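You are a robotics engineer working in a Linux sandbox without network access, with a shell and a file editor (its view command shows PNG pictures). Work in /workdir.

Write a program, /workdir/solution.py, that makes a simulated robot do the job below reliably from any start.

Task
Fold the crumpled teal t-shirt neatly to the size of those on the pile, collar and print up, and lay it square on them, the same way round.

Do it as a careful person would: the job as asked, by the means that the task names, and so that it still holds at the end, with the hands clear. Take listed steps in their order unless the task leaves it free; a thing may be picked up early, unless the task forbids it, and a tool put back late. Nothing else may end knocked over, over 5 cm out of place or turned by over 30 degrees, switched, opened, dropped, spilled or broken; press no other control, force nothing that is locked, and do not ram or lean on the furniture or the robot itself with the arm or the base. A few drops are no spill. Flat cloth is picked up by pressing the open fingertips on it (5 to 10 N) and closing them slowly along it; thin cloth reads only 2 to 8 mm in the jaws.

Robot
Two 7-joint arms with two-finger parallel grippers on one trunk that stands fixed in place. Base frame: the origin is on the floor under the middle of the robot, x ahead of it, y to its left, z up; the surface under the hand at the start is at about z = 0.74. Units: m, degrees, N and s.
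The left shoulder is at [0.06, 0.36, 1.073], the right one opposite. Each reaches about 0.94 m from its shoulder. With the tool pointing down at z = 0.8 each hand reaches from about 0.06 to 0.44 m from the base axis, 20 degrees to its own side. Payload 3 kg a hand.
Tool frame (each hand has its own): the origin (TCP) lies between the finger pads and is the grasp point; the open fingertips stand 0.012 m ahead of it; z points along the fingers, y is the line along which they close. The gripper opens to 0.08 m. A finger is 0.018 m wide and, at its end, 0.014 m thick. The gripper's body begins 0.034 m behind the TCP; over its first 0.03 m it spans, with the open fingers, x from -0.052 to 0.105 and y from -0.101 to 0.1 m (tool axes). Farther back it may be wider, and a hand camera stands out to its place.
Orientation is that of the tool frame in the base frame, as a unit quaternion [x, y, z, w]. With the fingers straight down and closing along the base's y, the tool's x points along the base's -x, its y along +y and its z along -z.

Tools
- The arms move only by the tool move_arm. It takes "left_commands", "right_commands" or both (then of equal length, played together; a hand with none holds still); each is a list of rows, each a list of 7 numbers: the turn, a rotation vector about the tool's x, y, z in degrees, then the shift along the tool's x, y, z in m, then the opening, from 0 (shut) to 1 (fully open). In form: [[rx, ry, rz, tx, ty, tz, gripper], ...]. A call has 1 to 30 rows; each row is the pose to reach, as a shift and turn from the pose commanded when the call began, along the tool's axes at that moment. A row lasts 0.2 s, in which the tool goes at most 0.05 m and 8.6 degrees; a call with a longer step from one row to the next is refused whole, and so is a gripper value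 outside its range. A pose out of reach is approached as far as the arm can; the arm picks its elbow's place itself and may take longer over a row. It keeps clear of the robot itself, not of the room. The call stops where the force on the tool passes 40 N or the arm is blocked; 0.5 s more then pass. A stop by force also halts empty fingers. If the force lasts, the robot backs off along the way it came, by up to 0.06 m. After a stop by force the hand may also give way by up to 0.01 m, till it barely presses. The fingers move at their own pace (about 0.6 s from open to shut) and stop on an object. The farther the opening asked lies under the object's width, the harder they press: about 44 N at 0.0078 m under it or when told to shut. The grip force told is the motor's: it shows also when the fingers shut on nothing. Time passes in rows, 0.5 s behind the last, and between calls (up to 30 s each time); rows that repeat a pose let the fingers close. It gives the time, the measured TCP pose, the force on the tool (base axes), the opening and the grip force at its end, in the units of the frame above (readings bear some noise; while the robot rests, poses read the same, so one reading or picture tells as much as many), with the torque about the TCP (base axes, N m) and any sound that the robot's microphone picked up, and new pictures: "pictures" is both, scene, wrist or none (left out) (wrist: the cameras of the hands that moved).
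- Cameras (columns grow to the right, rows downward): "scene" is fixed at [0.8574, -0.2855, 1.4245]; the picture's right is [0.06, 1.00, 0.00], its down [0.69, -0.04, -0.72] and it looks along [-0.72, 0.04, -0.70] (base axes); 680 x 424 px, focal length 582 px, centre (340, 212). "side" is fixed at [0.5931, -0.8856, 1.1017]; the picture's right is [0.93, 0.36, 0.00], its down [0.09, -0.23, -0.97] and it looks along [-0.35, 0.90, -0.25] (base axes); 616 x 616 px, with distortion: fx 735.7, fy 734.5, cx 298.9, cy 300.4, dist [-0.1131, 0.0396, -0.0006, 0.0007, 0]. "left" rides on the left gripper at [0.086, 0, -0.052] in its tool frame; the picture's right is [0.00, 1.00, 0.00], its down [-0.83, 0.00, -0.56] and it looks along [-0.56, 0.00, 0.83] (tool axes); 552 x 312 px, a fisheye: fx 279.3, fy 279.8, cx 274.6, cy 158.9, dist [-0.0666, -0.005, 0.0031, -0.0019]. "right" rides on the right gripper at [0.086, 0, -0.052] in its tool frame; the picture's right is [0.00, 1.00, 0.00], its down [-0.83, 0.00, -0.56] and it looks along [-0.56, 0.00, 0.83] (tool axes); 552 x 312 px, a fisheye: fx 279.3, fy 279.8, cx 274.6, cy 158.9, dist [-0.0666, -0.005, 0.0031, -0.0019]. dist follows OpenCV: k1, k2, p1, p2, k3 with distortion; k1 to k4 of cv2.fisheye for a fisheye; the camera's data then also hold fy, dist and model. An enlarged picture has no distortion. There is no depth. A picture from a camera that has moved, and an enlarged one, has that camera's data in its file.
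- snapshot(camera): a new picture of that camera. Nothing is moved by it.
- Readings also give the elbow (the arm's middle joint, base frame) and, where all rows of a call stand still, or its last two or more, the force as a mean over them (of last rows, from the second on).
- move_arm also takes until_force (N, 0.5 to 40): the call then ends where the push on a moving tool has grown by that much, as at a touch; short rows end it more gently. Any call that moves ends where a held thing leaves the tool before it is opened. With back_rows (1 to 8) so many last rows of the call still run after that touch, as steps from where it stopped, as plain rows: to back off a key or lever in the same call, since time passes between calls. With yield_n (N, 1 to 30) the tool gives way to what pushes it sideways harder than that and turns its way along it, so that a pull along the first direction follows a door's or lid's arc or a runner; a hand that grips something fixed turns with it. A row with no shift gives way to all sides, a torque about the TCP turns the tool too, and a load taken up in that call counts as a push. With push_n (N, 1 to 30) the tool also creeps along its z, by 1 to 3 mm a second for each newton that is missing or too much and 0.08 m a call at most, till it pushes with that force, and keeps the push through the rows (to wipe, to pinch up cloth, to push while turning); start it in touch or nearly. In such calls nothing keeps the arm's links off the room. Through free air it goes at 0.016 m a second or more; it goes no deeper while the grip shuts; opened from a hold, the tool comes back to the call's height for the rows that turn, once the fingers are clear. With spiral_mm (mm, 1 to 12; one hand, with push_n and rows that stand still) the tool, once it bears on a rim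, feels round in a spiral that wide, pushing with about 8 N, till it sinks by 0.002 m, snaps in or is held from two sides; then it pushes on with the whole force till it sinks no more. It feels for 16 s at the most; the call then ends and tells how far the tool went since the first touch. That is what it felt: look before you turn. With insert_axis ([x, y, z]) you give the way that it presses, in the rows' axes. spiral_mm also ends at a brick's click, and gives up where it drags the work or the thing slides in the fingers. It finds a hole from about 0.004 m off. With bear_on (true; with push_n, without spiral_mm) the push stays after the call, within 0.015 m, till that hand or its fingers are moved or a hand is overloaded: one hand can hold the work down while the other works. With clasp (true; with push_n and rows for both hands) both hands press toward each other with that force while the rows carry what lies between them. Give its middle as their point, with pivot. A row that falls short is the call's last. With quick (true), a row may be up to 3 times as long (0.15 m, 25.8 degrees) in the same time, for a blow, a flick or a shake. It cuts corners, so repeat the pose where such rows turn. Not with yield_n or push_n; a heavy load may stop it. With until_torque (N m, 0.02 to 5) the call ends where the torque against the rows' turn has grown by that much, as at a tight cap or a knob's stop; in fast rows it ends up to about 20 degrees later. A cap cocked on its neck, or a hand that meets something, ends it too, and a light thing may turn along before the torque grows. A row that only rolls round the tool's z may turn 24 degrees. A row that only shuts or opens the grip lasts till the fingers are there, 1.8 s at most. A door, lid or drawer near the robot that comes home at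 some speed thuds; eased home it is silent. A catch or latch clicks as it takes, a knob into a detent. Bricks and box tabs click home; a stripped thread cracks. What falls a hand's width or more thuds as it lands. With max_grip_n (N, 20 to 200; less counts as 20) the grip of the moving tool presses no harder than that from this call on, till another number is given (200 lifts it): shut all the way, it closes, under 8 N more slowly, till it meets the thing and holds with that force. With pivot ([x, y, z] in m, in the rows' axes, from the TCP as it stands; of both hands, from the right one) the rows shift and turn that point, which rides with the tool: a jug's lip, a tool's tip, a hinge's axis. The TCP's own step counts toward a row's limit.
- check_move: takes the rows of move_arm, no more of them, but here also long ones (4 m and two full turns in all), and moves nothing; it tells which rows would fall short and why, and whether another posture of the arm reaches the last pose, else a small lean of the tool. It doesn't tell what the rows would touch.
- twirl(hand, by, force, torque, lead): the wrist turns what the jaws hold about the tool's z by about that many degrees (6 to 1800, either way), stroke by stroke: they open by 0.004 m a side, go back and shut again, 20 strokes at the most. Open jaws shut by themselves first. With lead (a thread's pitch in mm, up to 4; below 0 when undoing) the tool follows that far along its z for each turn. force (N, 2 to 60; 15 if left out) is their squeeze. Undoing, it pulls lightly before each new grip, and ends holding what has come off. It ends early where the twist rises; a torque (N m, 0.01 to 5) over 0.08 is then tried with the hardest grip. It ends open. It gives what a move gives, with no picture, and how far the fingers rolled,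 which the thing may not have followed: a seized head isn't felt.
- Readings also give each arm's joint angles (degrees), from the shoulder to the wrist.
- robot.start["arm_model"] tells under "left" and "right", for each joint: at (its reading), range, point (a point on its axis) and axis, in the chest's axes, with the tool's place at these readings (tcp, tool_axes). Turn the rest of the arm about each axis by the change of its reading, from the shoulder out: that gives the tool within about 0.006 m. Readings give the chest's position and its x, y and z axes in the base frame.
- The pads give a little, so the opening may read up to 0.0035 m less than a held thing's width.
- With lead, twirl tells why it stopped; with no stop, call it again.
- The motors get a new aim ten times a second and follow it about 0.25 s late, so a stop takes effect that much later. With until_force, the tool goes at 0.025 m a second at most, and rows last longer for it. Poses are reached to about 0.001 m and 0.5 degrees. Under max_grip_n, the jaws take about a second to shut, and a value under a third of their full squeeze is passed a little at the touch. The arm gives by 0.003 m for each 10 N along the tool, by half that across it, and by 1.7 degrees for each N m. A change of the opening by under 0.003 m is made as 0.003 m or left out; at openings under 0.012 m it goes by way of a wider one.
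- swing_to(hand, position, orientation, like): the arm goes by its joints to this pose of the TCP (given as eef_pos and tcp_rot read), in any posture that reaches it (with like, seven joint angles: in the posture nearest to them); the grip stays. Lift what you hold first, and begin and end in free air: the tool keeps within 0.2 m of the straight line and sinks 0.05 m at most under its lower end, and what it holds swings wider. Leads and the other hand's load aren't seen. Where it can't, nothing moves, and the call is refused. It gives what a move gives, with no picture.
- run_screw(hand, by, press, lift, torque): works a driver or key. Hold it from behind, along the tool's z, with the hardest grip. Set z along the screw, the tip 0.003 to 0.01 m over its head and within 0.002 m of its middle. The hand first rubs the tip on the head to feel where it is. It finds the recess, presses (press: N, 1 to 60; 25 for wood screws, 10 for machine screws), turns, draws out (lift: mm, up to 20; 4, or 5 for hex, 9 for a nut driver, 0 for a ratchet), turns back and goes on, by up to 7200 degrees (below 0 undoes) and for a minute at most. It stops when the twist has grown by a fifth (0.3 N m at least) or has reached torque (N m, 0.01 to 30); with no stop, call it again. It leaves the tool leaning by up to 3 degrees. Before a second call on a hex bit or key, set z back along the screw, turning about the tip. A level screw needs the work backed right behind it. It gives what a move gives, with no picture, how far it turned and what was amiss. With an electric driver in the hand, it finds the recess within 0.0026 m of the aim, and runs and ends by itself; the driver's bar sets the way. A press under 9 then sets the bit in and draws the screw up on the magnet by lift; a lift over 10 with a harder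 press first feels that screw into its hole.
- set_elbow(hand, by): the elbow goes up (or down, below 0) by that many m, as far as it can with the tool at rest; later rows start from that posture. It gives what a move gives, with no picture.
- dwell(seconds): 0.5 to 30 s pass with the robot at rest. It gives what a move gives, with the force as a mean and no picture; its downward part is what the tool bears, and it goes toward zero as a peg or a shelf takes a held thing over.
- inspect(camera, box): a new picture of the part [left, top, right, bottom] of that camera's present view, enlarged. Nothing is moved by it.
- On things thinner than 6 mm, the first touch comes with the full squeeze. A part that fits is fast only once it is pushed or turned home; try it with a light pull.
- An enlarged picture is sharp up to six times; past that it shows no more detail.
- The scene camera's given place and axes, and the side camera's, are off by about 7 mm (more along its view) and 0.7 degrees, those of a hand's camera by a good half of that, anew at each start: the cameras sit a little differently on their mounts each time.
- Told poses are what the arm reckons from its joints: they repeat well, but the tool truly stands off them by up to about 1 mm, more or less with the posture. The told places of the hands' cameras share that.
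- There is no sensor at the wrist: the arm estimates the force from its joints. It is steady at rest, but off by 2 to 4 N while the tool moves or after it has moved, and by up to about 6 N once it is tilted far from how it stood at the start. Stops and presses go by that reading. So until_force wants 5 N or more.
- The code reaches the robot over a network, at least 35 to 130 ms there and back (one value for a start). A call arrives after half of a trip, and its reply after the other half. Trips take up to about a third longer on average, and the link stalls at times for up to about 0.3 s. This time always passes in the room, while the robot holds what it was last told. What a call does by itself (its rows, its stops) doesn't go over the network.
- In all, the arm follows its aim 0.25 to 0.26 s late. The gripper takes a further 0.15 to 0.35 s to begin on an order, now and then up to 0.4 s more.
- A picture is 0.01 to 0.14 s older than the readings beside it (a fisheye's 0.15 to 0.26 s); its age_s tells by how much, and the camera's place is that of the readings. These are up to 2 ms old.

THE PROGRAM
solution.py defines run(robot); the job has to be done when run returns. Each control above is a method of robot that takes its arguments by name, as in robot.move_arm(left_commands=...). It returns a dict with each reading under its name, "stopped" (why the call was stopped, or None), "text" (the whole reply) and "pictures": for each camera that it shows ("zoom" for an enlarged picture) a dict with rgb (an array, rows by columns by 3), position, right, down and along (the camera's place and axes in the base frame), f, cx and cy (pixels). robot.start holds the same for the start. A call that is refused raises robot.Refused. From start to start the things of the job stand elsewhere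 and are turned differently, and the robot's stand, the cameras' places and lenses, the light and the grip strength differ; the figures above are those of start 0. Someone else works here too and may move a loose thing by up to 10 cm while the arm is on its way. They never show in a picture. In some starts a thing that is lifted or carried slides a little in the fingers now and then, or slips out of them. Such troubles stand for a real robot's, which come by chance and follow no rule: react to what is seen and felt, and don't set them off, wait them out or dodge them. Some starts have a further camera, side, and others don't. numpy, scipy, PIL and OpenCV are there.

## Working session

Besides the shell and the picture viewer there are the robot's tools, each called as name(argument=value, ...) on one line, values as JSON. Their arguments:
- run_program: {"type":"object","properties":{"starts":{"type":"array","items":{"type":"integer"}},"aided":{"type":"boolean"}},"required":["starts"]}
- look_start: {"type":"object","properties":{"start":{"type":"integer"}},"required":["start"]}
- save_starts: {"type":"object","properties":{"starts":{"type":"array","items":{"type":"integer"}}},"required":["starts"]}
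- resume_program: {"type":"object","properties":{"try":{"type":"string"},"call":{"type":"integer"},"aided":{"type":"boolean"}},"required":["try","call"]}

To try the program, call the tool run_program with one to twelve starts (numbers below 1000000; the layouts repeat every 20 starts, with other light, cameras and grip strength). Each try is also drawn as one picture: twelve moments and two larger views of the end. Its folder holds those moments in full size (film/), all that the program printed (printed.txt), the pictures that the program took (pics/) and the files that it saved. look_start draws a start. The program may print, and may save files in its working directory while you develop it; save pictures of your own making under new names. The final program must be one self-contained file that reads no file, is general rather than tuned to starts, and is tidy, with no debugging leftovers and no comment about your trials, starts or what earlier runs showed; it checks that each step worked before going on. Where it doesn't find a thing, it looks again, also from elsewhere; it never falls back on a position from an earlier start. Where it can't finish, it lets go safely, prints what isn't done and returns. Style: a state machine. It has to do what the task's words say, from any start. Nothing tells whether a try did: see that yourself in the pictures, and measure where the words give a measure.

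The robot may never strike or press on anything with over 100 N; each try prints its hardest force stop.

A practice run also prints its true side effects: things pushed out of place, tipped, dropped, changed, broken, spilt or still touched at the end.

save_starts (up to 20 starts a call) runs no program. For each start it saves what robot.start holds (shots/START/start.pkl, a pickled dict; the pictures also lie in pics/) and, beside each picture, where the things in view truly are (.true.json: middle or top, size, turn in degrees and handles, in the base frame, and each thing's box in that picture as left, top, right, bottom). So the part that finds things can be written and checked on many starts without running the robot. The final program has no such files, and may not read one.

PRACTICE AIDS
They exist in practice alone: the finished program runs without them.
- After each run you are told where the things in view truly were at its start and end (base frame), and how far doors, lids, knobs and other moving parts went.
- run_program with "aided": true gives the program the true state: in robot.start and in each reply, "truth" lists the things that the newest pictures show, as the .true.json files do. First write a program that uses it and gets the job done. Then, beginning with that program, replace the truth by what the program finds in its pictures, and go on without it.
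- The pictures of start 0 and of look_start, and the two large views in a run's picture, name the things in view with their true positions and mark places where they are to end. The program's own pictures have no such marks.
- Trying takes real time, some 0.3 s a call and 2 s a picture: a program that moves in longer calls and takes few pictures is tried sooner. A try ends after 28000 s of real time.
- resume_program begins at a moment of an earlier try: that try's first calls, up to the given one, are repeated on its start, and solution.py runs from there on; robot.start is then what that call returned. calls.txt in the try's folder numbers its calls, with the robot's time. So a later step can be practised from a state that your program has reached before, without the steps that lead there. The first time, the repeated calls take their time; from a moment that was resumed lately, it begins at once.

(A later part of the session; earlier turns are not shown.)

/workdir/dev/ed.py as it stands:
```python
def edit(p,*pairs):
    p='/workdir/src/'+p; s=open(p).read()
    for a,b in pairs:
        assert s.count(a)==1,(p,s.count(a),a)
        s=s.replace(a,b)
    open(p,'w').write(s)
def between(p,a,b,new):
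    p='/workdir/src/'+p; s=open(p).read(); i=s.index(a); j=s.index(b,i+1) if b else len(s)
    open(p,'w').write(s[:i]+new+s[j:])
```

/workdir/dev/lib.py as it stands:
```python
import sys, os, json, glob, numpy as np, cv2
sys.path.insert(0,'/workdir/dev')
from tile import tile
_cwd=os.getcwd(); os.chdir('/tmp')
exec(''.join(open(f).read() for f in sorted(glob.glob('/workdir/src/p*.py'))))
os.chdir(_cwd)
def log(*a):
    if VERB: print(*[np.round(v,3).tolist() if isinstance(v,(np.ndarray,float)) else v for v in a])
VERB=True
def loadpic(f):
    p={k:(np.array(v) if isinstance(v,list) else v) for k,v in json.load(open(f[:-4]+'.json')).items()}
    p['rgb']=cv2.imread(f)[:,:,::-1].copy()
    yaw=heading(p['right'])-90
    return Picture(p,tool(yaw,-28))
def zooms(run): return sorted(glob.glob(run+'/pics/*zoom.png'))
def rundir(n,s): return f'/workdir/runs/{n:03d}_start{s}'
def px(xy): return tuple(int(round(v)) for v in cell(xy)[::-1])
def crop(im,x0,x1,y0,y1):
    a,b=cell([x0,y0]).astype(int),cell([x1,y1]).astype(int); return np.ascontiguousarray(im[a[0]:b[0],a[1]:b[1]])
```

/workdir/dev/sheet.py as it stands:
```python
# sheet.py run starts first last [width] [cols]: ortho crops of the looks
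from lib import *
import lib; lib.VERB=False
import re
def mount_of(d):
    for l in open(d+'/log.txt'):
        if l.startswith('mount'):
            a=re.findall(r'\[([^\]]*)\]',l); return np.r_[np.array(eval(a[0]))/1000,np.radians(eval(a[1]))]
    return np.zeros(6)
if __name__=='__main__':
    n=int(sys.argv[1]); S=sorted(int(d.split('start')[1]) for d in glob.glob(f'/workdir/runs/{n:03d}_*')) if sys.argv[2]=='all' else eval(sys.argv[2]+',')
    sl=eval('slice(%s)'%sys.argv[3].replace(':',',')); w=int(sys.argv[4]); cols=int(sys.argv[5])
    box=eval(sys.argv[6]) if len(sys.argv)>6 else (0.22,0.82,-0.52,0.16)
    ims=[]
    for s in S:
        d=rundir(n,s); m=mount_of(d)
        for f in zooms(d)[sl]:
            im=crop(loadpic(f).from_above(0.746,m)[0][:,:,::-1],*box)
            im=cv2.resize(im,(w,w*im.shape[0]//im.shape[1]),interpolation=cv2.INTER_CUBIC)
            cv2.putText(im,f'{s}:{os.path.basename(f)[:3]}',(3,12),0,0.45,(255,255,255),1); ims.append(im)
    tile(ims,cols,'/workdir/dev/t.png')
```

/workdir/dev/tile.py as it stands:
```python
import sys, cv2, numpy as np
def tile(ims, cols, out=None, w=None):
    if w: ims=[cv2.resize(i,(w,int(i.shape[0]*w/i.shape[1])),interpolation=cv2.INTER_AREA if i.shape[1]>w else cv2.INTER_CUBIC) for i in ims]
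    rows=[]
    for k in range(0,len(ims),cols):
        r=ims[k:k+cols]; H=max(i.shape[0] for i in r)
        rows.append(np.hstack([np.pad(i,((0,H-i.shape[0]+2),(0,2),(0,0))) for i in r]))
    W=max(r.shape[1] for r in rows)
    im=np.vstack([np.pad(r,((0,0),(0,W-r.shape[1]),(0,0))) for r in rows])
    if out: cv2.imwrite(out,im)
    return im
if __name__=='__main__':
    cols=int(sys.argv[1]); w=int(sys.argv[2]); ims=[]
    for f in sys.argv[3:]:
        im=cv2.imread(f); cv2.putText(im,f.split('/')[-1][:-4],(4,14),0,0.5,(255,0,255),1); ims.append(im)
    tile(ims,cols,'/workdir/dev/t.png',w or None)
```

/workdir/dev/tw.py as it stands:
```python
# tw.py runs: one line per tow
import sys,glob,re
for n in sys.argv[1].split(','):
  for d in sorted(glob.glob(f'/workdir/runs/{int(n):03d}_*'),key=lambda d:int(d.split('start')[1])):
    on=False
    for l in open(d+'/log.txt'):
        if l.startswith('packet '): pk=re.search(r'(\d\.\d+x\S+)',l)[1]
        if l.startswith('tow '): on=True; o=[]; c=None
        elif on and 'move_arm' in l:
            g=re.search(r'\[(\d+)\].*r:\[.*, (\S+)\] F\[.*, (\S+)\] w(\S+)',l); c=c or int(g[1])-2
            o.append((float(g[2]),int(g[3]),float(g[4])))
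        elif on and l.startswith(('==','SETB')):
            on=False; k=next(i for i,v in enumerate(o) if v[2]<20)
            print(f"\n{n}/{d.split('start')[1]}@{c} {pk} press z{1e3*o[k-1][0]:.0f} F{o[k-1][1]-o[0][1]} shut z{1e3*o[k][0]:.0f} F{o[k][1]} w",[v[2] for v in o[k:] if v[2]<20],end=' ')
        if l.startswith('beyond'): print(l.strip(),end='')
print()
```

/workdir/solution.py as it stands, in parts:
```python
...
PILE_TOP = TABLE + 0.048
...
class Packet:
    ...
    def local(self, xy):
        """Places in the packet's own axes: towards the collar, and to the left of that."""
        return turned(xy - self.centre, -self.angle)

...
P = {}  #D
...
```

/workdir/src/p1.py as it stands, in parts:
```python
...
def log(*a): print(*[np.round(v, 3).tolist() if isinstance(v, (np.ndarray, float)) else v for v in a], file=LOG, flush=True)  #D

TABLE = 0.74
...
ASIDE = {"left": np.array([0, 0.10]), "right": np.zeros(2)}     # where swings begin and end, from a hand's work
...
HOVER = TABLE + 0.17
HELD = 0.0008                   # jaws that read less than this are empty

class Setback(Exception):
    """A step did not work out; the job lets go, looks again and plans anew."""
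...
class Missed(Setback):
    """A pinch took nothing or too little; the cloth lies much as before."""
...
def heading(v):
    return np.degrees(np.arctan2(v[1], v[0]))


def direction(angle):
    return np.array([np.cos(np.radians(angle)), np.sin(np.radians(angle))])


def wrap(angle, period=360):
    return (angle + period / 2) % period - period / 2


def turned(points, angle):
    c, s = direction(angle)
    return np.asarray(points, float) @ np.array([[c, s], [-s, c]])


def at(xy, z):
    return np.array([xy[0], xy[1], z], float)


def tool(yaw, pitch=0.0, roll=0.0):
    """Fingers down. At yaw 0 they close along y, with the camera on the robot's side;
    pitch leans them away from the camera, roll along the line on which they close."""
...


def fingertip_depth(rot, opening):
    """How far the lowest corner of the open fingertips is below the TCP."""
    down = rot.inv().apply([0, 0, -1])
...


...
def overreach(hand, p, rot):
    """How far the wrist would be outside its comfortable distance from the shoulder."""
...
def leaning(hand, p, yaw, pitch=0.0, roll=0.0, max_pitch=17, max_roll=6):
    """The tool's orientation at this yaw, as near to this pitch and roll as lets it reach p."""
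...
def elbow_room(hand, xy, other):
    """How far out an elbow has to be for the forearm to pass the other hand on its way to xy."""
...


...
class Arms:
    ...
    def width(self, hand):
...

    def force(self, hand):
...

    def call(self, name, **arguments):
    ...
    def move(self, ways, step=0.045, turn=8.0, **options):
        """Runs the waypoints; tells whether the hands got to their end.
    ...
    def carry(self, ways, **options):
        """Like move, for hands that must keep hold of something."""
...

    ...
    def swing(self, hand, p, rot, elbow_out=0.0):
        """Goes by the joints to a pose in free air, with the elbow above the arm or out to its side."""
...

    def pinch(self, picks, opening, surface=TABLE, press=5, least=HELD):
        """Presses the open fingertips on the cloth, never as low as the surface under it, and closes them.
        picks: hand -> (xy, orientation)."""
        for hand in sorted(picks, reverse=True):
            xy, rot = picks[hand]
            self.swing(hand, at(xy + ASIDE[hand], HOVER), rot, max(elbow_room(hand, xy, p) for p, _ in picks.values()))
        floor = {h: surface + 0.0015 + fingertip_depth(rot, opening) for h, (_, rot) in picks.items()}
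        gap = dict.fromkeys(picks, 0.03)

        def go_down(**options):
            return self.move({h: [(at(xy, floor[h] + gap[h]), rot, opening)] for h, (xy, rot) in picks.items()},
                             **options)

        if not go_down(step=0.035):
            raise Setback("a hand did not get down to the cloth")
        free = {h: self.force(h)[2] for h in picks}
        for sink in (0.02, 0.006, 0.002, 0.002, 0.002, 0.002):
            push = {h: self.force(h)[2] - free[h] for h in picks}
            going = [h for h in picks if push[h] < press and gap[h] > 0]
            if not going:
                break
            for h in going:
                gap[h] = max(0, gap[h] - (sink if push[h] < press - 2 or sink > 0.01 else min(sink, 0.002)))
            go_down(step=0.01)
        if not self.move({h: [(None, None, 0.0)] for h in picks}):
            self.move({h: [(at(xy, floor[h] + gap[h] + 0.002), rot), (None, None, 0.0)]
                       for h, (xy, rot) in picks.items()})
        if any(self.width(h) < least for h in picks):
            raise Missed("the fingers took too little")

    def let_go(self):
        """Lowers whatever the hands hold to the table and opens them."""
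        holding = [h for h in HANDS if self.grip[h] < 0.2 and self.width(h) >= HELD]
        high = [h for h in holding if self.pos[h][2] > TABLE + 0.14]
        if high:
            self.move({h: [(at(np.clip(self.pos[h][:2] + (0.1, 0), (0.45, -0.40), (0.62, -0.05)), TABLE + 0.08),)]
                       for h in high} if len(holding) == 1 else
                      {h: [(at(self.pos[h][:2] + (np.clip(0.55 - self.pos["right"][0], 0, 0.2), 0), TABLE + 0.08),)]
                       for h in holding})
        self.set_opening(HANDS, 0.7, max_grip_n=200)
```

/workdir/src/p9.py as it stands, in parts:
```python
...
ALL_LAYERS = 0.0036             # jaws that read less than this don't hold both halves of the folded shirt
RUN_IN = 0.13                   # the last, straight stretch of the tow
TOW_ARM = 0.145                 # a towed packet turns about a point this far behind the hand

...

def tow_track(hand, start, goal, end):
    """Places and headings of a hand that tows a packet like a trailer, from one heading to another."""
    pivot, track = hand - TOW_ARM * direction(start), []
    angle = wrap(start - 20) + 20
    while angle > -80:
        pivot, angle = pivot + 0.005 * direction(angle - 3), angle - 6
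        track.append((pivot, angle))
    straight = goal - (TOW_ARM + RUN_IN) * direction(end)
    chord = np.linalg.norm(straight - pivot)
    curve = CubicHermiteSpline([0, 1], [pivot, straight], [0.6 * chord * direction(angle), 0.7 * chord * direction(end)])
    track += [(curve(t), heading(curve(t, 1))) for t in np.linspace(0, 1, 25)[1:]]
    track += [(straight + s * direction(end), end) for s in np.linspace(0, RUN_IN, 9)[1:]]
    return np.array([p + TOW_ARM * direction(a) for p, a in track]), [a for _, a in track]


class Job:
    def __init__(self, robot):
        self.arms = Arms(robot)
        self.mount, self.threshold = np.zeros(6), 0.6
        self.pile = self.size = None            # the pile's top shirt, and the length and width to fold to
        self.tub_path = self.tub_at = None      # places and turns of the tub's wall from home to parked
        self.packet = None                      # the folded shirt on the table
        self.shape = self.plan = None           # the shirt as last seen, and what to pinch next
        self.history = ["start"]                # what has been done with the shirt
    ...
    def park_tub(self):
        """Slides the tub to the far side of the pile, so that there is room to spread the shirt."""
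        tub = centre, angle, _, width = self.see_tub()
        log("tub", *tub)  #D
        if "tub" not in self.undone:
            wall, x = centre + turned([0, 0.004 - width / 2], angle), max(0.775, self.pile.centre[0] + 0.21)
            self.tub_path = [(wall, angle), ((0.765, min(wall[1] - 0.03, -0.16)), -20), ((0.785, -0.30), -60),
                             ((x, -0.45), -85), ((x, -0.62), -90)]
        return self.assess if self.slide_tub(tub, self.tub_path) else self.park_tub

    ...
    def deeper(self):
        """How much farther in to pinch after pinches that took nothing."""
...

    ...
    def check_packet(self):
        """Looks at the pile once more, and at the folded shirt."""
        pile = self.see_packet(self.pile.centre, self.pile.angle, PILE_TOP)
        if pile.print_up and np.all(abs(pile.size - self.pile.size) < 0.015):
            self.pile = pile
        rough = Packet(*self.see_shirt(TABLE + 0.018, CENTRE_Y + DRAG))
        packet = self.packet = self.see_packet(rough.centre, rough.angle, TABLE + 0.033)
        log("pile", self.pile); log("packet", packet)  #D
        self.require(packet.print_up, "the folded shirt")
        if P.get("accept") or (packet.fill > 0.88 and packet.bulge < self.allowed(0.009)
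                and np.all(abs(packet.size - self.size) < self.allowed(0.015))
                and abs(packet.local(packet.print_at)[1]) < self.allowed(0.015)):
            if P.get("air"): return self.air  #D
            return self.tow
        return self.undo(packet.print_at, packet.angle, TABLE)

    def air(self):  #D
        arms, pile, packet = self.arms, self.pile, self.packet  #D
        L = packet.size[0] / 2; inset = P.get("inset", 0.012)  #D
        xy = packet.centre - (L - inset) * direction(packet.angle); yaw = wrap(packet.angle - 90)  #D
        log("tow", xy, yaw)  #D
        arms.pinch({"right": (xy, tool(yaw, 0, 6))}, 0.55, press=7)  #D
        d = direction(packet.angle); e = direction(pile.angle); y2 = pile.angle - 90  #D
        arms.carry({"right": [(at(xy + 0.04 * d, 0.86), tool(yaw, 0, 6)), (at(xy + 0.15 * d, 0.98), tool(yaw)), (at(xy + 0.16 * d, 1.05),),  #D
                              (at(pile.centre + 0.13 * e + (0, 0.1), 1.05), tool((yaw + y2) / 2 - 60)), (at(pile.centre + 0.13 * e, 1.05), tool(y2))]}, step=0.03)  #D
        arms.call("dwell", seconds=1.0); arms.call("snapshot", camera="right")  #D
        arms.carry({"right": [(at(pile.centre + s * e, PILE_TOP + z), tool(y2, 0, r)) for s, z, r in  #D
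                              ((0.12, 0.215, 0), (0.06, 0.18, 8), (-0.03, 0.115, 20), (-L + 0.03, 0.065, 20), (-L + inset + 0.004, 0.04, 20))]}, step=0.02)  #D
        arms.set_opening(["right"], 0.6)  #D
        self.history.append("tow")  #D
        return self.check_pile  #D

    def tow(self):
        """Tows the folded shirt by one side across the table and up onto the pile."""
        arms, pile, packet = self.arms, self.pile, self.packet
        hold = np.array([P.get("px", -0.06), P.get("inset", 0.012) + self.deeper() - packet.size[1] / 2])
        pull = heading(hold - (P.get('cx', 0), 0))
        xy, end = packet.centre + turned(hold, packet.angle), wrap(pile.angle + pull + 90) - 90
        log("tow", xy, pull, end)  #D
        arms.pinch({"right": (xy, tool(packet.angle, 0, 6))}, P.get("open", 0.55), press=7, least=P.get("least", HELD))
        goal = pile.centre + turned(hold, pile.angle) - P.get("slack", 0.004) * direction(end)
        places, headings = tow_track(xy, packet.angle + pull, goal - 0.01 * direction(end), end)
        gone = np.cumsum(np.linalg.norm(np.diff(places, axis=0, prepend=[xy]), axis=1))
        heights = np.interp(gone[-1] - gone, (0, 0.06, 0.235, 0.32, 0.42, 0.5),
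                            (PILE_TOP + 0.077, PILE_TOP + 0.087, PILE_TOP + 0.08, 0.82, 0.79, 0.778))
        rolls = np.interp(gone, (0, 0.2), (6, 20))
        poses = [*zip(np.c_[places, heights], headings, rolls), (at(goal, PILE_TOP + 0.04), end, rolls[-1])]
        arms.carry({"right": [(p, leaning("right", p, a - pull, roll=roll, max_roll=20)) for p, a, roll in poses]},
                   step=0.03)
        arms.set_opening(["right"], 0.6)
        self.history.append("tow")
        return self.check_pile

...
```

View /workdir/dev/t.png

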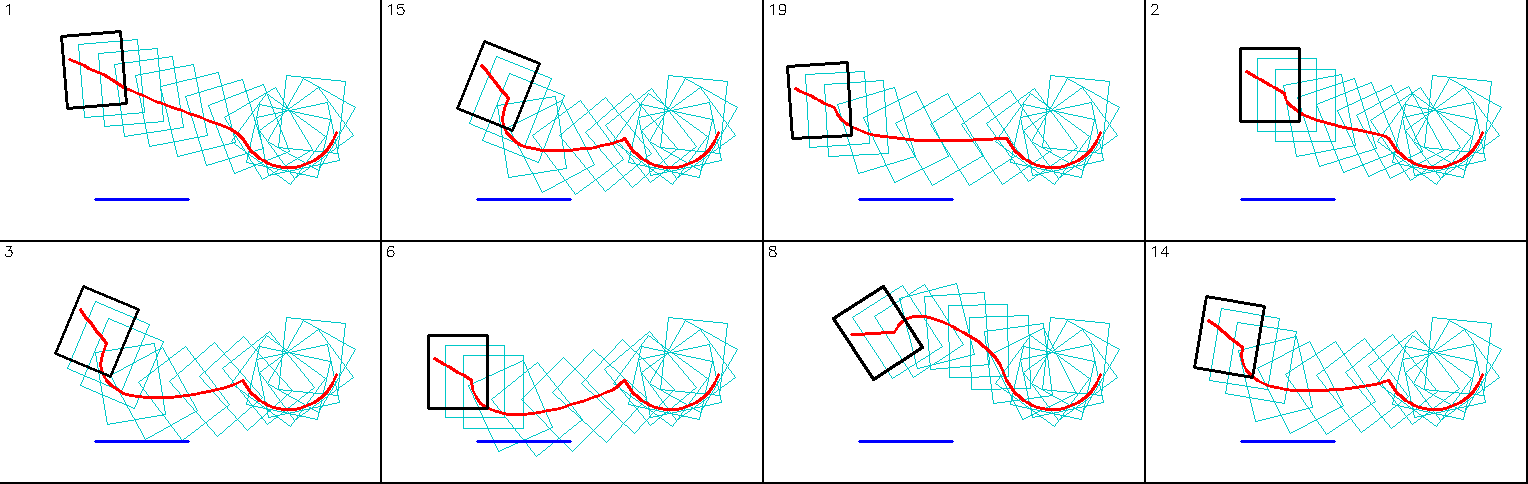

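```bash
cd /workdir/dev; python3 - <<'E'
from ed import *
between('p1.py','    def pinch(self','    def let_go','''    def press_on(self, picks, opening, surface, press):
        """Presses the open fingertips on the cloth, never as low as the surface under it.
        picks: hand -> (xy, orientation)."""
        for hand in sorted(picks, reverse=True):
            xy, rot = picks[hand]
            self.swing(hand, at(xy + ASIDE[hand], HOVER), rot, max(elbow_room(hand, xy, p) for p, _ in picks.values()))
        floor = {h: surface + CLEARANCE + fingertip_depth(rot, opening) for h, (_, rot) in picks.items()}
        gap = dict.fromkeys(picks, 0.03)

        def go_down(**options):
            return self.move({h: [(at(xy, floor[h] + gap[h]), rot, opening)] for h, (xy, rot) in picks.items()},
                             **options)

        if not go_down(step=0.035):
            raise Setback("a hand did not get down to the cloth")
        free = {h: self.force(h)[2] for h in picks}
        for sink in (0.02, 0.006, 0.002, 0.002, 0.002, 0.002):
            push = {h: self.force(h)[2] - free[h] for h in picks}
            going = [h for h in picks if push[h] < press and gap[h] > 0]
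            if not going:
                break
            for h in going:
                gap[h] = max(0, gap[h] - (sink if push[h] < press - 2 or sink > 0.01 else min(sink, 0.002)))
            go_down(step=0.01)

    def shut(self, ways, least):
        """Closes the fingers along the given ways, a little higher if they catch on what is under them."""
        if not self.move(ways):
            self.move({h: [(self.pos[h] + (0, 0, 0.002),), (None, None, 0.0)] for h in ways})
        if any(self.width(h) < least for h in ways):
            raise Missed("the fingers took too little")

    def pinch(self, picks, opening, surface=TABLE):
        self.press_on(picks, opening, surface, 5)
        self.shut({h: [(None, None, 0.0)] for h in picks}, HELD)

    def scoop(self, hand, edge, yaw, depth, least):
        """Takes all layers at the edge of folded cloth, that far in: one finger holds them down,
        while the other slides in over the table from the outside."""
        inward, start = direction(yaw + 90), P.get("open", 0.5)
        self.press_on({hand: (edge + (depth + P.get("drag", 0.006) - 0.04 * start) * inward, tool(yaw, 0, 6))}, start, TABLE, P.get("press", 5))
        first = self.pos[hand] + self.rot[hand].apply([0, 0.04 * start, 0.012])
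        way = []
        for opening in np.linspace(start, 0.05, 7):
            roll = np.degrees(np.arcsin(np.clip((first[2] - TABLE - CLEARANCE) / (0.08 * opening + 0.014), 0, 0.34)))
            rot = tool(yaw, 0, roll)
            inner = first - at(P.get("drag", 0.006) * (1 - opening / start) * inward, 0)
            way.append((inner - rot.apply([0, 0.04 * opening, 0.012]), rot, opening))
        log("scoop", first, roll)  #D
        self.shut({hand: way + [(None, None, 0.0)]}, least)

''')
edit('p1.py',("HELD = 0.0008 ","CLEARANCE = 0.0015              # fingertips stay this far above the surface under the cloth\nHELD = 0.0008 "))
between('p9.py','def tow_track(','class Job','''def tow_track(hand, start, goal, end):
    """Places and headings of a hand that tows a packet like a trailer, from one heading to another."""
    pivot, track = hand - TOW_ARMS[0] * direction(start), []
    angle = wrap(start - 20) + 20
    while angle > -80:
        pivot, angle = pivot + 0.005 * direction(angle - 3), angle - 6
        track.append((pivot, angle, TOW_ARMS[0]))
    straight = goal - (TOW_ARMS[1] + RUN_IN) * direction(end)
    chord = np.linalg.norm(straight - pivot)
    curve = CubicHermiteSpline([0, 1], [pivot, straight], [0.6 * chord * direction(angle), 0.7 * chord * direction(end)])
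    track += [(curve(t), heading(curve(t, 1)), np.interp(t, (0, 0.7), TOW_ARMS)) for t in np.linspace(0, 1, 25)[1:]]
    track += [(straight + s * direction(end), end, TOW_ARMS[1]) for s in np.linspace(0, RUN_IN, 9)[1:]]
    return np.array([p + arm * direction(a) for p, a, arm in track]), [a for _, a, _ in track]


''')
edit('p9.py',("TOW_ARM = 0.145                 # a towed packet turns about a point this far behind the hand","TOW_ARMS = (0.145, 0.11)        # a towed packet turns about a point this far behind a low and a raised hand"),
("RUN_IN = 0.13 ","RUN_IN = 0.15 "),
("max(0.775, self.pile.centre[0] + 0.21)","0.805"))
between('p9.py','    def air(self)','    def tow(self)','')
edit('p9.py',("""            if P.get("air"): return self.air  #D\n""",""))
between('p9.py','        hold = np.array([P.get("px"','        places, headings = tow_track','''        depth = P.get("depth", 0.016) + self.deeper()
        edge = np.array([P.get("px", -0.035), -packet.size[1] / 2])
        hold = edge + (0, depth)
        pull = heading(hold - (P.get("cx", 0), 0))
        end = wrap(pile.angle + pull + 90) - 90
        log("tow", edge, pull, end)  #D
        arms.scoop("right", packet.centre + turned(edge, packet.angle), packet.angle, depth, P.get("least", HELD))
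        xy = arms.pos["right"][:2]
        goal = pile.centre + turned(packet.local(xy), pile.angle) - P.get("slack", 0.002) * direction(end)
''')
edit('p9.py',("rolls = np.interp(gone, (0, 0.2), (6, 20))\n","" ),
("""                poses = [*zip(np.c_[places, heights], headings, rolls), (at(goal, PILE_TOP + 0.04), end, rolls[-1])]
        arms.carry({"right": [(p, leaning("right", p, a - pull, roll=roll, max_roll=20)) for p, a, roll in poses]},
                   step=0.03)""","""        poses = [*zip(np.c_[places, heights], headings), (at(goal, PILE_TOP + 0.04), end)]
        arms.carry({"right": [(p, leaning("right", p, a - pull, roll=20, max_roll=20)) for p, a in poses]}, step=0.03)"""))
E
python3 - <<'E'
import sys; sys.path.insert(0,'/workdir/dev')
from lib import *
r=tool(180,0,6); print(r.apply([0,0.02,0.012]), r.apply([0,-0.02,0.012]), direction(180+90))
E
python3 trk.py -0.035; python3 mk.py 41:14:185 41:18:165 41:17:265 -- 'P.update(accept=1)' 'STOP=lambda j,n: n in("return_tub","recover")'; sed -n '/def tow(/,/def check_pile/p' ../solution.py
```

```text
[-2.58948865e-18 -2.11447795e-02 -9.84369348e-03] [ 2.28226357e-18  1.86360963e-02 -1.40248320e-02] [-1.8369702e-16 -1.0000000e+00]
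1 [ 0.413 -0.766] 4.9 maxx 0.667 tub 0.805 hand maxx 0.713 over 0.0
15 [ 0.461 -0.697] -21.8 maxx 0.767 tub 0.805 hand maxx 0.713 over 0.0
19 [ 0.505 -0.881] 3.5 maxx 0.746 tub 0.805 hand maxx 0.713 over 0.0
2 [ 0.458 -0.674] 0.0 maxx 0.692 tub 0.805 hand maxx 0.713 over 0.0
3 [ 0.47  -0.757] -22.8 maxx 0.781 tub 0.805 hand maxx 0.713 over 0.0
6 [ 0.594 -0.82 ] 0.0 maxx 0.82 tub 0.805 hand maxx 0.713 over 0.0
8 [ 0.476 -0.704] 33.0 maxx 0.616 tub 0.805 hand maxx 0.713 over 0.0
14 [ 0.488 -0.797] -9.5 maxx 0.763 tub 0.805 hand maxx 0.713 over 0.0
41:14:185 move_arm 382.3 check_packet
41:18:165 move_arm 320.8 check_packet
41:17:265 move_arm 534.5 check_packet
    def tow(self):
        """Tows the folded shirt by one side across the table and up onto the pile."""
        arms, pile, packet = self.arms, self.pile, self.packet
        depth = P.get("depth", 0.016) + self.deeper()
        edge = np.array([P.get("px", -0.035), -packet.size[1] / 2])
        hold = edge + (0, depth)
        pull = heading(hold - (P.get("cx", 0), 0))
        end = wrap(pile.angle + pull + 90) - 90
        log("tow", edge, pull, end)  #D
        arms.scoop("right", packet.centre + turned(edge, packet.angle), packet.angle, depth, P.get("least", HELD))
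        xy = arms.pos["right"][:2]
        goal = pile.centre + turned(packet.local(xy), pile.angle) - P.get("slack", 0.002) * direction(end)
        places, headings = tow_track(xy, packet.angle + pull, goal - 0.01 * direction(end), end)
        gone = np.cumsum(np.linalg.norm(np.diff(places, axis=0, prepend=[xy]), axis=1))
        heights = np.interp(gone[-1] - gone, (0, 0.06, 0.235, 0.32, 0.42, 0.5),
                            (PILE_TOP + 0.077, PILE_TOP + 0.087, PILE_TOP + 0.08, 0.82, 0.79, 0.778))
        poses = [*zip(np.c_[places, heights], headings), (at(goal, PILE_TOP + 0.04), end)]
        arms.carry({"right": [(p, leaning("right", p, a - pull, roll=20, max_roll=20)) for p, a in poses]}, step=0.03)
        arms.set_opening(["right"], 0.6)
        self.history.append("tow")
        return self.check_pile

    def check_pile(self):
```

resume_program(try="041_start14", call=185, aided=true)

```text
start 14: the program ran to its end; ended at 443 s after 38 calls; force stops 0; side effects: none; picture: runs/045_start14/film.png
truly, at the start (base frame, m): teal t-shirt middle [0.453, -0.391, 0.772], its own corners (two of the hem, then the upper outer ends) [[0.374, -0.395, 0.741], [0.446, -0.386, 0.741], [0.503, -0.489, 0.741], [0.398, -0.314, 0.741]], the middle of its top edge [0.537, -0.413, 0.745], 20% lying open; washing tub middle [0.622, -0.07, 0.775], turned -12.0 degrees
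truly, at the end (base frame, m): teal t-shirt middle [0.489, -0.752, 0.792], its own corners (two of the hem, then the upper outer ends) [[0.573, -0.675, 0.754], [0.574, -0.74, 0.801], [0.531, -0.757, 0.797], [0.472, -0.652, 0.749]], the middle of its top edge [0.586, -0.799, 0.791], 29% lying open; folded t-shirt middle [0.489, -0.799, 0.777], turned -101.0 degrees; folded t-shirt middle [0.499, -0.801, 0.756], turned -104.0 degrees; pile board middle [0.495, -0.795, 0.743], turned -102.0 degrees; washing tub middle [0.882, -0.618, 0.775], turned -90.0 degrees
```

```bash
cd /workdir/dev; python3 fin.py 45 400 4; python3 tw.py 45; grep -A12 "^tow" ../runs/045*/log.txt | cut -c1-120
```

```text
45/14 c[0.539, -0.089] a-174.6 0.226x0.173 fill0.92 print[-0.029, -0.001] b5 h0.759,0.765 
   before mid[-14, 0] neck[110, -7] hem[[69, 16], [53, -48]] corners[[95, -91], [102, 89], [-113, 87], [-113, -88]] top0.779 
   after  mid[-6, 45] neck[97, 14] hem[[64, 134], [75, 70]] corners[[-117, 89], [-56, -89], [105, -40], [21, 182]] top0.827 pile [1, -2] [1, -2]

45/14@202 0.226x0.173 press z759 F6 shut z760 F4 w [3.6, 3.3, 3.3] beyond [0.002, 0.06] [0.003, -0.0]
tow [-0.035, -0.086] -116.454 -125.916
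   [203] swing_to 1s t=404.7  r:[0.566, -0.002, 0.91] F[2, 0, -2] w28.1
   [204] move_arm 2s t=406.2  r:[0.566, -0.001, 0.786] F[4, 0, -1] w39.9
   [205] move_arm 5s t=407.5  r:[0.566, -0.001, 0.767] F[3, -1, 0] w39.9
   [206] move_arm 4s t=408.3  r:[0.566, -0.001, 0.761] F[2, -1, 2] w39.9
   [207] move_arm 5s t=409.1  r:[0.566, -0.001, 0.76] F[2, -1, 4] w40.3
   [208] move_arm 5s t=409.9  r:[0.566, -0.0, 0.759] F[1, -1, 5] w40.3
scoop [0.568, -0.023, 0.746] 15.839
   [209] move_arm 16s t=412.6  r:[0.567, -0.01, 0.76] F[2, 1, 4] w3.6
   [210] move_arm 37s t=419.4  r:[0.636, -0.373, 0.777] F[0, 1, -2] w3.3
   [211] move_arm 34s t=425.8  r:[0.442, -0.862, 0.826] F[1, 1, -1] w3.3
   [212] move_arm 10s t=427.4  r:[0.442, -0.862, 0.825] F[1, 0, -1] w47.9
== check_pile
```

View /workdir/dev/t.png

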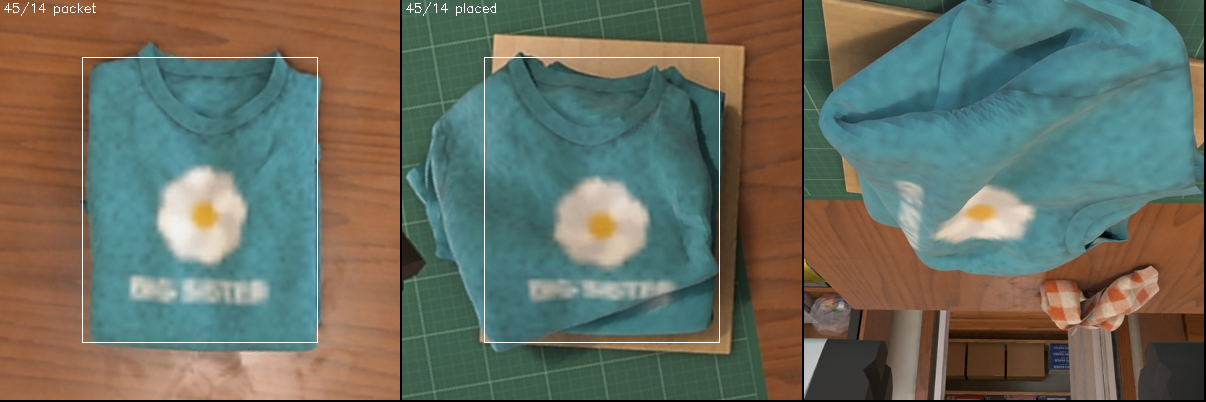

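```bash
cd /workdir/dev; python3 - <<'E'
from ed import *
edit('p1.py',('''        log("scoop", first, roll)  #D
''','''        log("scoop", first, roll)  #D
        if P.get("watch"):  #D
            for w in ([], way[:3], way[3:5], way[5:] + [(None, None, 0.0)], [(way[-1][0] + (0, 0, 0.02),)], [(way[-1][0] + (0, 0.02, 0.045),)]):  #D
                if w: self.move({hand: w})  #D
                self.call("inspect", camera="right", box=[176, 90, 376, 260]); self.call("inspect", camera="left", box=[226, 119, 326, 199])  #D
            raise SystemExit  #D
'''),('''        inward, start = direction(yaw + 90), P.get("open", 0.5)
''','''        inward, start = direction(yaw + 90), P.get("open", 0.5)
        if P.get("watch"):  #D
            rot = tool(-75, 30); self.swing("left", at(edge, 0.75) - rot.apply(np.array([0.086, 0, -0.052]) + 0.30 * np.array([-0.56, 0, 0.83])), rot)  #D
            self.call("dwell", seconds=0.5); self.call("inspect", camera="left", box=[166, 99, 386, 219])  #D
'''))
E
python3 - <<'E'
import sys; sys.path.insert(0,'/workdir/dev')
from lib import *
rot=tool(-75,30); e=np.array([0.57,-0.005,0.75]); p=e-rot.apply(np.array([0.086,0,-0.052])+0.30*np.array([-0.56,0,0.83])); print(p,p+rot.apply([0.086,0,-0.052]),overreach('left',p,rot))
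E
python3 mk.py 41:14:185 -- 'P.update(accept=1,watch=1)' 'STOP=lambda j,n: n in("return_tub","recover")'
```

```text
[0.52612653 0.15873803 0.879607  ] [0.50012086 0.2557925  0.88164033] 0.0
41:14:185 move_arm 382.3 check_packet
```

```bash
cd /workdir/dev; python3 - <<'E'
from ed import *
edit('p1.py',("rot = tool(-75, 30)","rot = tool(-50, 36)"),("+ 0.30 * np.array([-0.56","+ 0.36 * np.array([-0.56"),("[226, 119, 326, 199]","[229, 124, 321, 194]"))
E
python3 mk.py 41:14:185 -- 'P.update(accept=1,watch=1)' 'STOP=lambda j,n: n in("return_tub","recover")'
```

```text
41:14:185 move_arm 382.3 check_packet
```

resume_program(try="041_start14", call=185, aided=true)

```text
start 14: the program ran to its end; ended at 423 s after 42 calls; force stops 0; side effects: child tee is still touched; picture: runs/046_start14/film.png
truly, at the start (base frame, m): teal t-shirt middle [0.453, -0.391, 0.772], its own corners (two of the hem, then the upper outer ends) [[0.374, -0.395, 0.741], [0.446, -0.386, 0.741], [0.503, -0.489, 0.741], [0.398, -0.314, 0.741]], the middle of its top edge [0.537, -0.413, 0.745], 20% lying open; washing tub middle [0.622, -0.07, 0.775], turned -12.0 degrees
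truly, at the end (base frame, m): teal t-shirt middle [0.553, -0.074, 0.758], its own corners (two of the hem, then the upper outer ends) [[0.474, -0.108, 0.755], [0.479, -0.042, 0.75], [0.524, -0.046, 0.749], [0.558, -0.168, 0.752]], the middle of its top edge [0.439, -0.068, 0.742], 27% lying open
```

```bash
cd /workdir/dev; cat > lastz.py <<'E'
# lastz.py run n cols w : last n zooms
import sys,glob,cv2
from tile import tile
n,k,cols,w=map(int,sys.argv[1:5]); Z=sorted(glob.glob(f'/workdir/runs/{n:03d}_*/pics/*zoom.png'))[-k:]
ims=[cv2.imread(f) for f in Z]; tile([cv2.resize(i,(w,int(w*0.8)),interpolation=cv2.INTER_AREA) for i in ims],cols,'/workdir/dev/t.png')
E
python3 lastz.py 46 13 4 400; grep -A32 "^tow" ../runs/046*/log.txt | grep -v -e inspect -e truth| cut -c1-120
```

```text
tow [-0.035, -0.086] -116.558 -126.02
   [203] swing_to 3s t=407.0  l:[0.41, 0.181, 0.882] F[0, 0, -2] w28.1
   [204] dwell 1s t=408.2 
   [206] swing_to 2s t=411.1  r:[0.564, -0.003, 0.91] F[3, 1, -1] w28.1
   [207] move_arm 2s t=412.5  r:[0.564, -0.003, 0.786] F[0, 0, -1] w39.9
   [208] move_arm 5s t=413.7  r:[0.563, -0.003, 0.766] F[2, 1, 0] w39.9
   [209] move_arm 4s t=414.6  r:[0.563, -0.003, 0.761] F[1, 2, 2] w40.3
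   [210] move_arm 4s t=415.4  r:[0.563, -0.003, 0.76] F[1, 2, 5] w40.3
scoop [0.566, -0.024, 0.748] 19.877
   [213] move_arm 7s t=416.8  r:[0.564, -0.006, 0.76] F[1, 2, 4] w28.1
   [216] move_arm 6s t=418.1  r:[0.565, -0.009, 0.76] F[0, 2, 4] w16.2
   [219] move_arm 11s t=420.3  r:[0.565, -0.012, 0.761] F[1, 2, 3] w3.6
   [222] move_arm 4s t=421.4  r:[0.564, -0.013, 0.778] F[1, 0, -2] w3.3
```

View /workdir/dev/t.png

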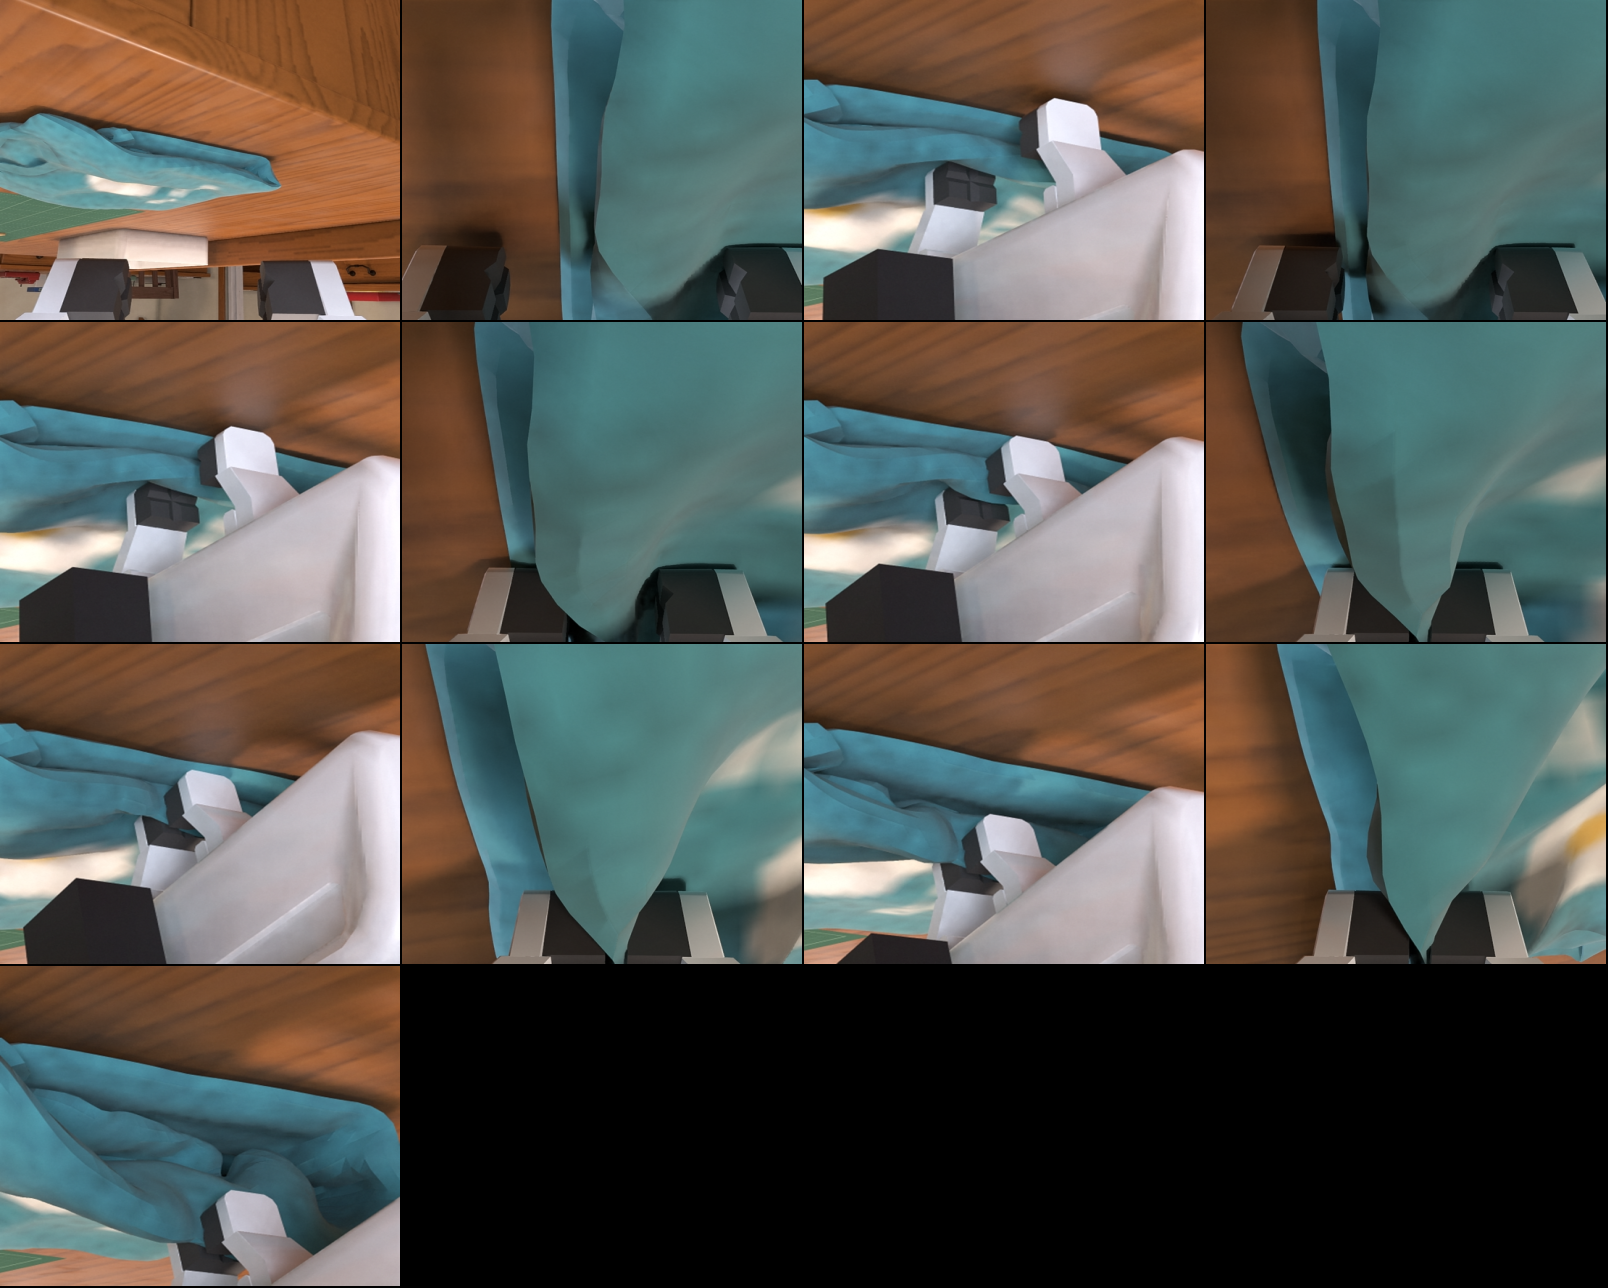

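```bash
cd /workdir/dev; python3 - <<'E'
from ed import *
between('p1.py','    def scoop(self','    def let_go','''    def scoop(self, hand, edge, yaw, depth, least):
        """Takes all layers at the edge of folded cloth, that far in. One finger holds them down while the other
        slides in on the table and turns up their edges; then the first one closes on them."""
        inward = direction(yaw + 90)
        stages = P.get("stages") or [(-0.010, 0.044), (-0.002, 0.036), (0.006, 0.028), (depth - 0.002, 0.02), (depth - 0.002, 0.012),
                  (depth - 0.002, 0.005)]           # the outer finger's way in, and the gap between the fingers
        self.press_on({hand: (edge + (stages[0][0] + stages[0][1] / 2) * inward, tool(yaw, 0, 4))},
                      stages[0][1] / 0.08, TABLE - 0.004, P.get("press", 8))
        give = self.reading[hand + "_eef_pos"][2] - self.pos[hand][2]
        thickness = (self.pos[hand] + self.rot[hand].apply([0, stages[0][1] / 2, 0.012]))[2] + give - TABLE
        way = []
        for gone, gap in stages:
            rot = tool(yaw, 0, np.degrees(np.arcsin(np.clip(thickness / (gap + 0.014), 0, 0.3))))
            inner = at(edge + (gone + gap) * inward, TABLE + thickness - give)
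            way.append((inner - rot.apply([0, gap / 2, 0.012]), rot, gap / 0.08))
        log("scoop", give * 1000, thickness * 1000)  #D
        if P.get("watch"):  #D
            for w in (way[:1], way[1:3], way[3:4], way[4:] + [(None, None, 0.0)], [(way[-1][0] + (0, 0, 0.02),)]):  #D
                self.move({hand: w}); self.call("inspect", camera="right", box=[176, 90, 376, 260])  #D
            return  #D
        self.shut({hand: way + [(None, None, 0.0)]}, least)

''')
E
python3 mk.py 41:14:185 -- 'P.update(accept=1,watch=1)' 'STOP=lambda j,n: n in("return_tub","recover")'
```

```text
41:14:185 move_arm 382.3 check_packet
```

resume_program(try="041_start14", call=185, aided=true)

```text
start 14: the program ran to its end; ended at 450 s after 46 calls; force stops 0; side effects: none; picture: runs/047_start14/film.png
truly, at the start (base frame, m): teal t-shirt middle [0.453, -0.391, 0.772], its own corners (two of the hem, then the upper outer ends) [[0.374, -0.395, 0.741], [0.446, -0.386, 0.741], [0.503, -0.489, 0.741], [0.398, -0.314, 0.741]], the middle of its top edge [0.537, -0.413, 0.745], 20% lying open; washing tub middle [0.622, -0.07, 0.775], turned -12.0 degrees
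truly, at the end (base frame, m): teal t-shirt middle [0.478, -0.795, 0.804], its own corners (two of the hem, then the upper outer ends) [[0.568, -0.786, 0.799], [0.526, -0.854, 0.797], [0.49, -0.838, 0.801], [0.509, -0.697, 0.794]], the middle of its top edge [0.586, -0.828, 0.789], 27% lying open; folded t-shirt middle [0.489, -0.799, 0.777], turned -101.0 degrees; folded t-shirt middle [0.499, -0.801, 0.756], turned -104.0 degrees; pile board middle [0.495, -0.795, 0.743], turned -102.0 degrees; washing tub middle [0.882, -0.618, 0.775], turned -90.0 degrees
```

```bash
cd /workdir/dev; python3 fin.py 47 400 4; cp t.png t1.png; python3 lastz.py 47 8 4 400; grep -A32 "^tow" ../runs/047*/log.txt | grep -v -e inspect -e truth| cut -c1-120 | head -20; python3 -c "
import cv2,numpy as np
a,b=cv2.imread('t.png'),cv2.imread('t1.png'); w=max(a.shape[1],b.shape[1]); p=lambda i:np.pad(i,((0,0),(0,w-i.shape[1]),(0,0))); cv2.imwrite('t.png',np.vstack([p(a),p(b)]))"
```

```text
47/14 c[0.539, -0.091] a-173.1 0.229x0.172 fill0.91 print[-0.029, -0.002] b5 h0.759,0.765 
   before mid[-14, -1] neck[109, -12] hem[[69, 12], [51, -52]] corners[[92, -96], [104, 84], [-111, 88], [-115, -87]] top0.779 
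   after  mid[-10, 0] neck[102, -14] hem[[77, 24], [47, -50]] corners[[-99, -97], [103, -68], [104, 89], [-108, 80]] top0.842 pile [1, -2] [1, -2]
tow [-0.035, -0.086] -116.558 -126.02
   [203] swing_to 2s t=406.4  r:[0.565, -0.013, 0.91] F[2, 1, 0] w28.1
   [204] move_arm 2s t=407.8  r:[0.566, -0.013, 0.782] F[3, 0, 1] w43.9
   [205] move_arm 7s t=409.0  r:[0.565, -0.012, 0.763] F[1, 2, 3] w43.9
   [206] move_arm 6s t=409.8  r:[0.566, -0.012, 0.761] F[-1, 0, 10] w44.2
scoop 5.506 10.564
   [207] move_arm 7s t=410.6  r:[0.565, -0.01, 0.759] F[-4, 1, 12] w43.9
   [209] move_arm 6s t=411.8  r:[0.566, -0.013, 0.76] F[-2, 7, 9] w28.7
   [211] move_arm 7s t=413.2  r:[0.566, -0.017, 0.76] F[-1, 7, 9] w19.1
   [213] move_arm 9s t=414.8  r:[0.566, -0.014, 0.76] F[2, -1, 6] w6.6
   [215] move_arm 6s t=415.7  r:[0.565, -0.014, 0.776] F[1, 1, -2] w6.3
   [217] move_arm 38s t=422.6  r:[0.632, -0.361, 0.778] F[0, 1, -1] w5.9
   [218] move_arm 42s t=429.2  r:[0.447, -0.858, 0.845] F[2, 0, -2] w5.9
   [219] move_arm 8s t=430.2  r:[0.444, -0.862, 0.826] F[2, 0, -1] w5.9
   [220] move_arm 8s t=431.9  r:[0.444, -0.862, 0.826] F[2, 0, -1] w48.2
== check_pile
   [221] move_arm 2s t=433.7  r:[0.444, -0.862, 0.907] F[1, 2, -2] w48.2
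   [222] swing_to 2s t=436.4  r:[0.456, -0.674, 1.183] F[3, 2, -2] w48.2
   [223] dwell 1s t=437.4 
```

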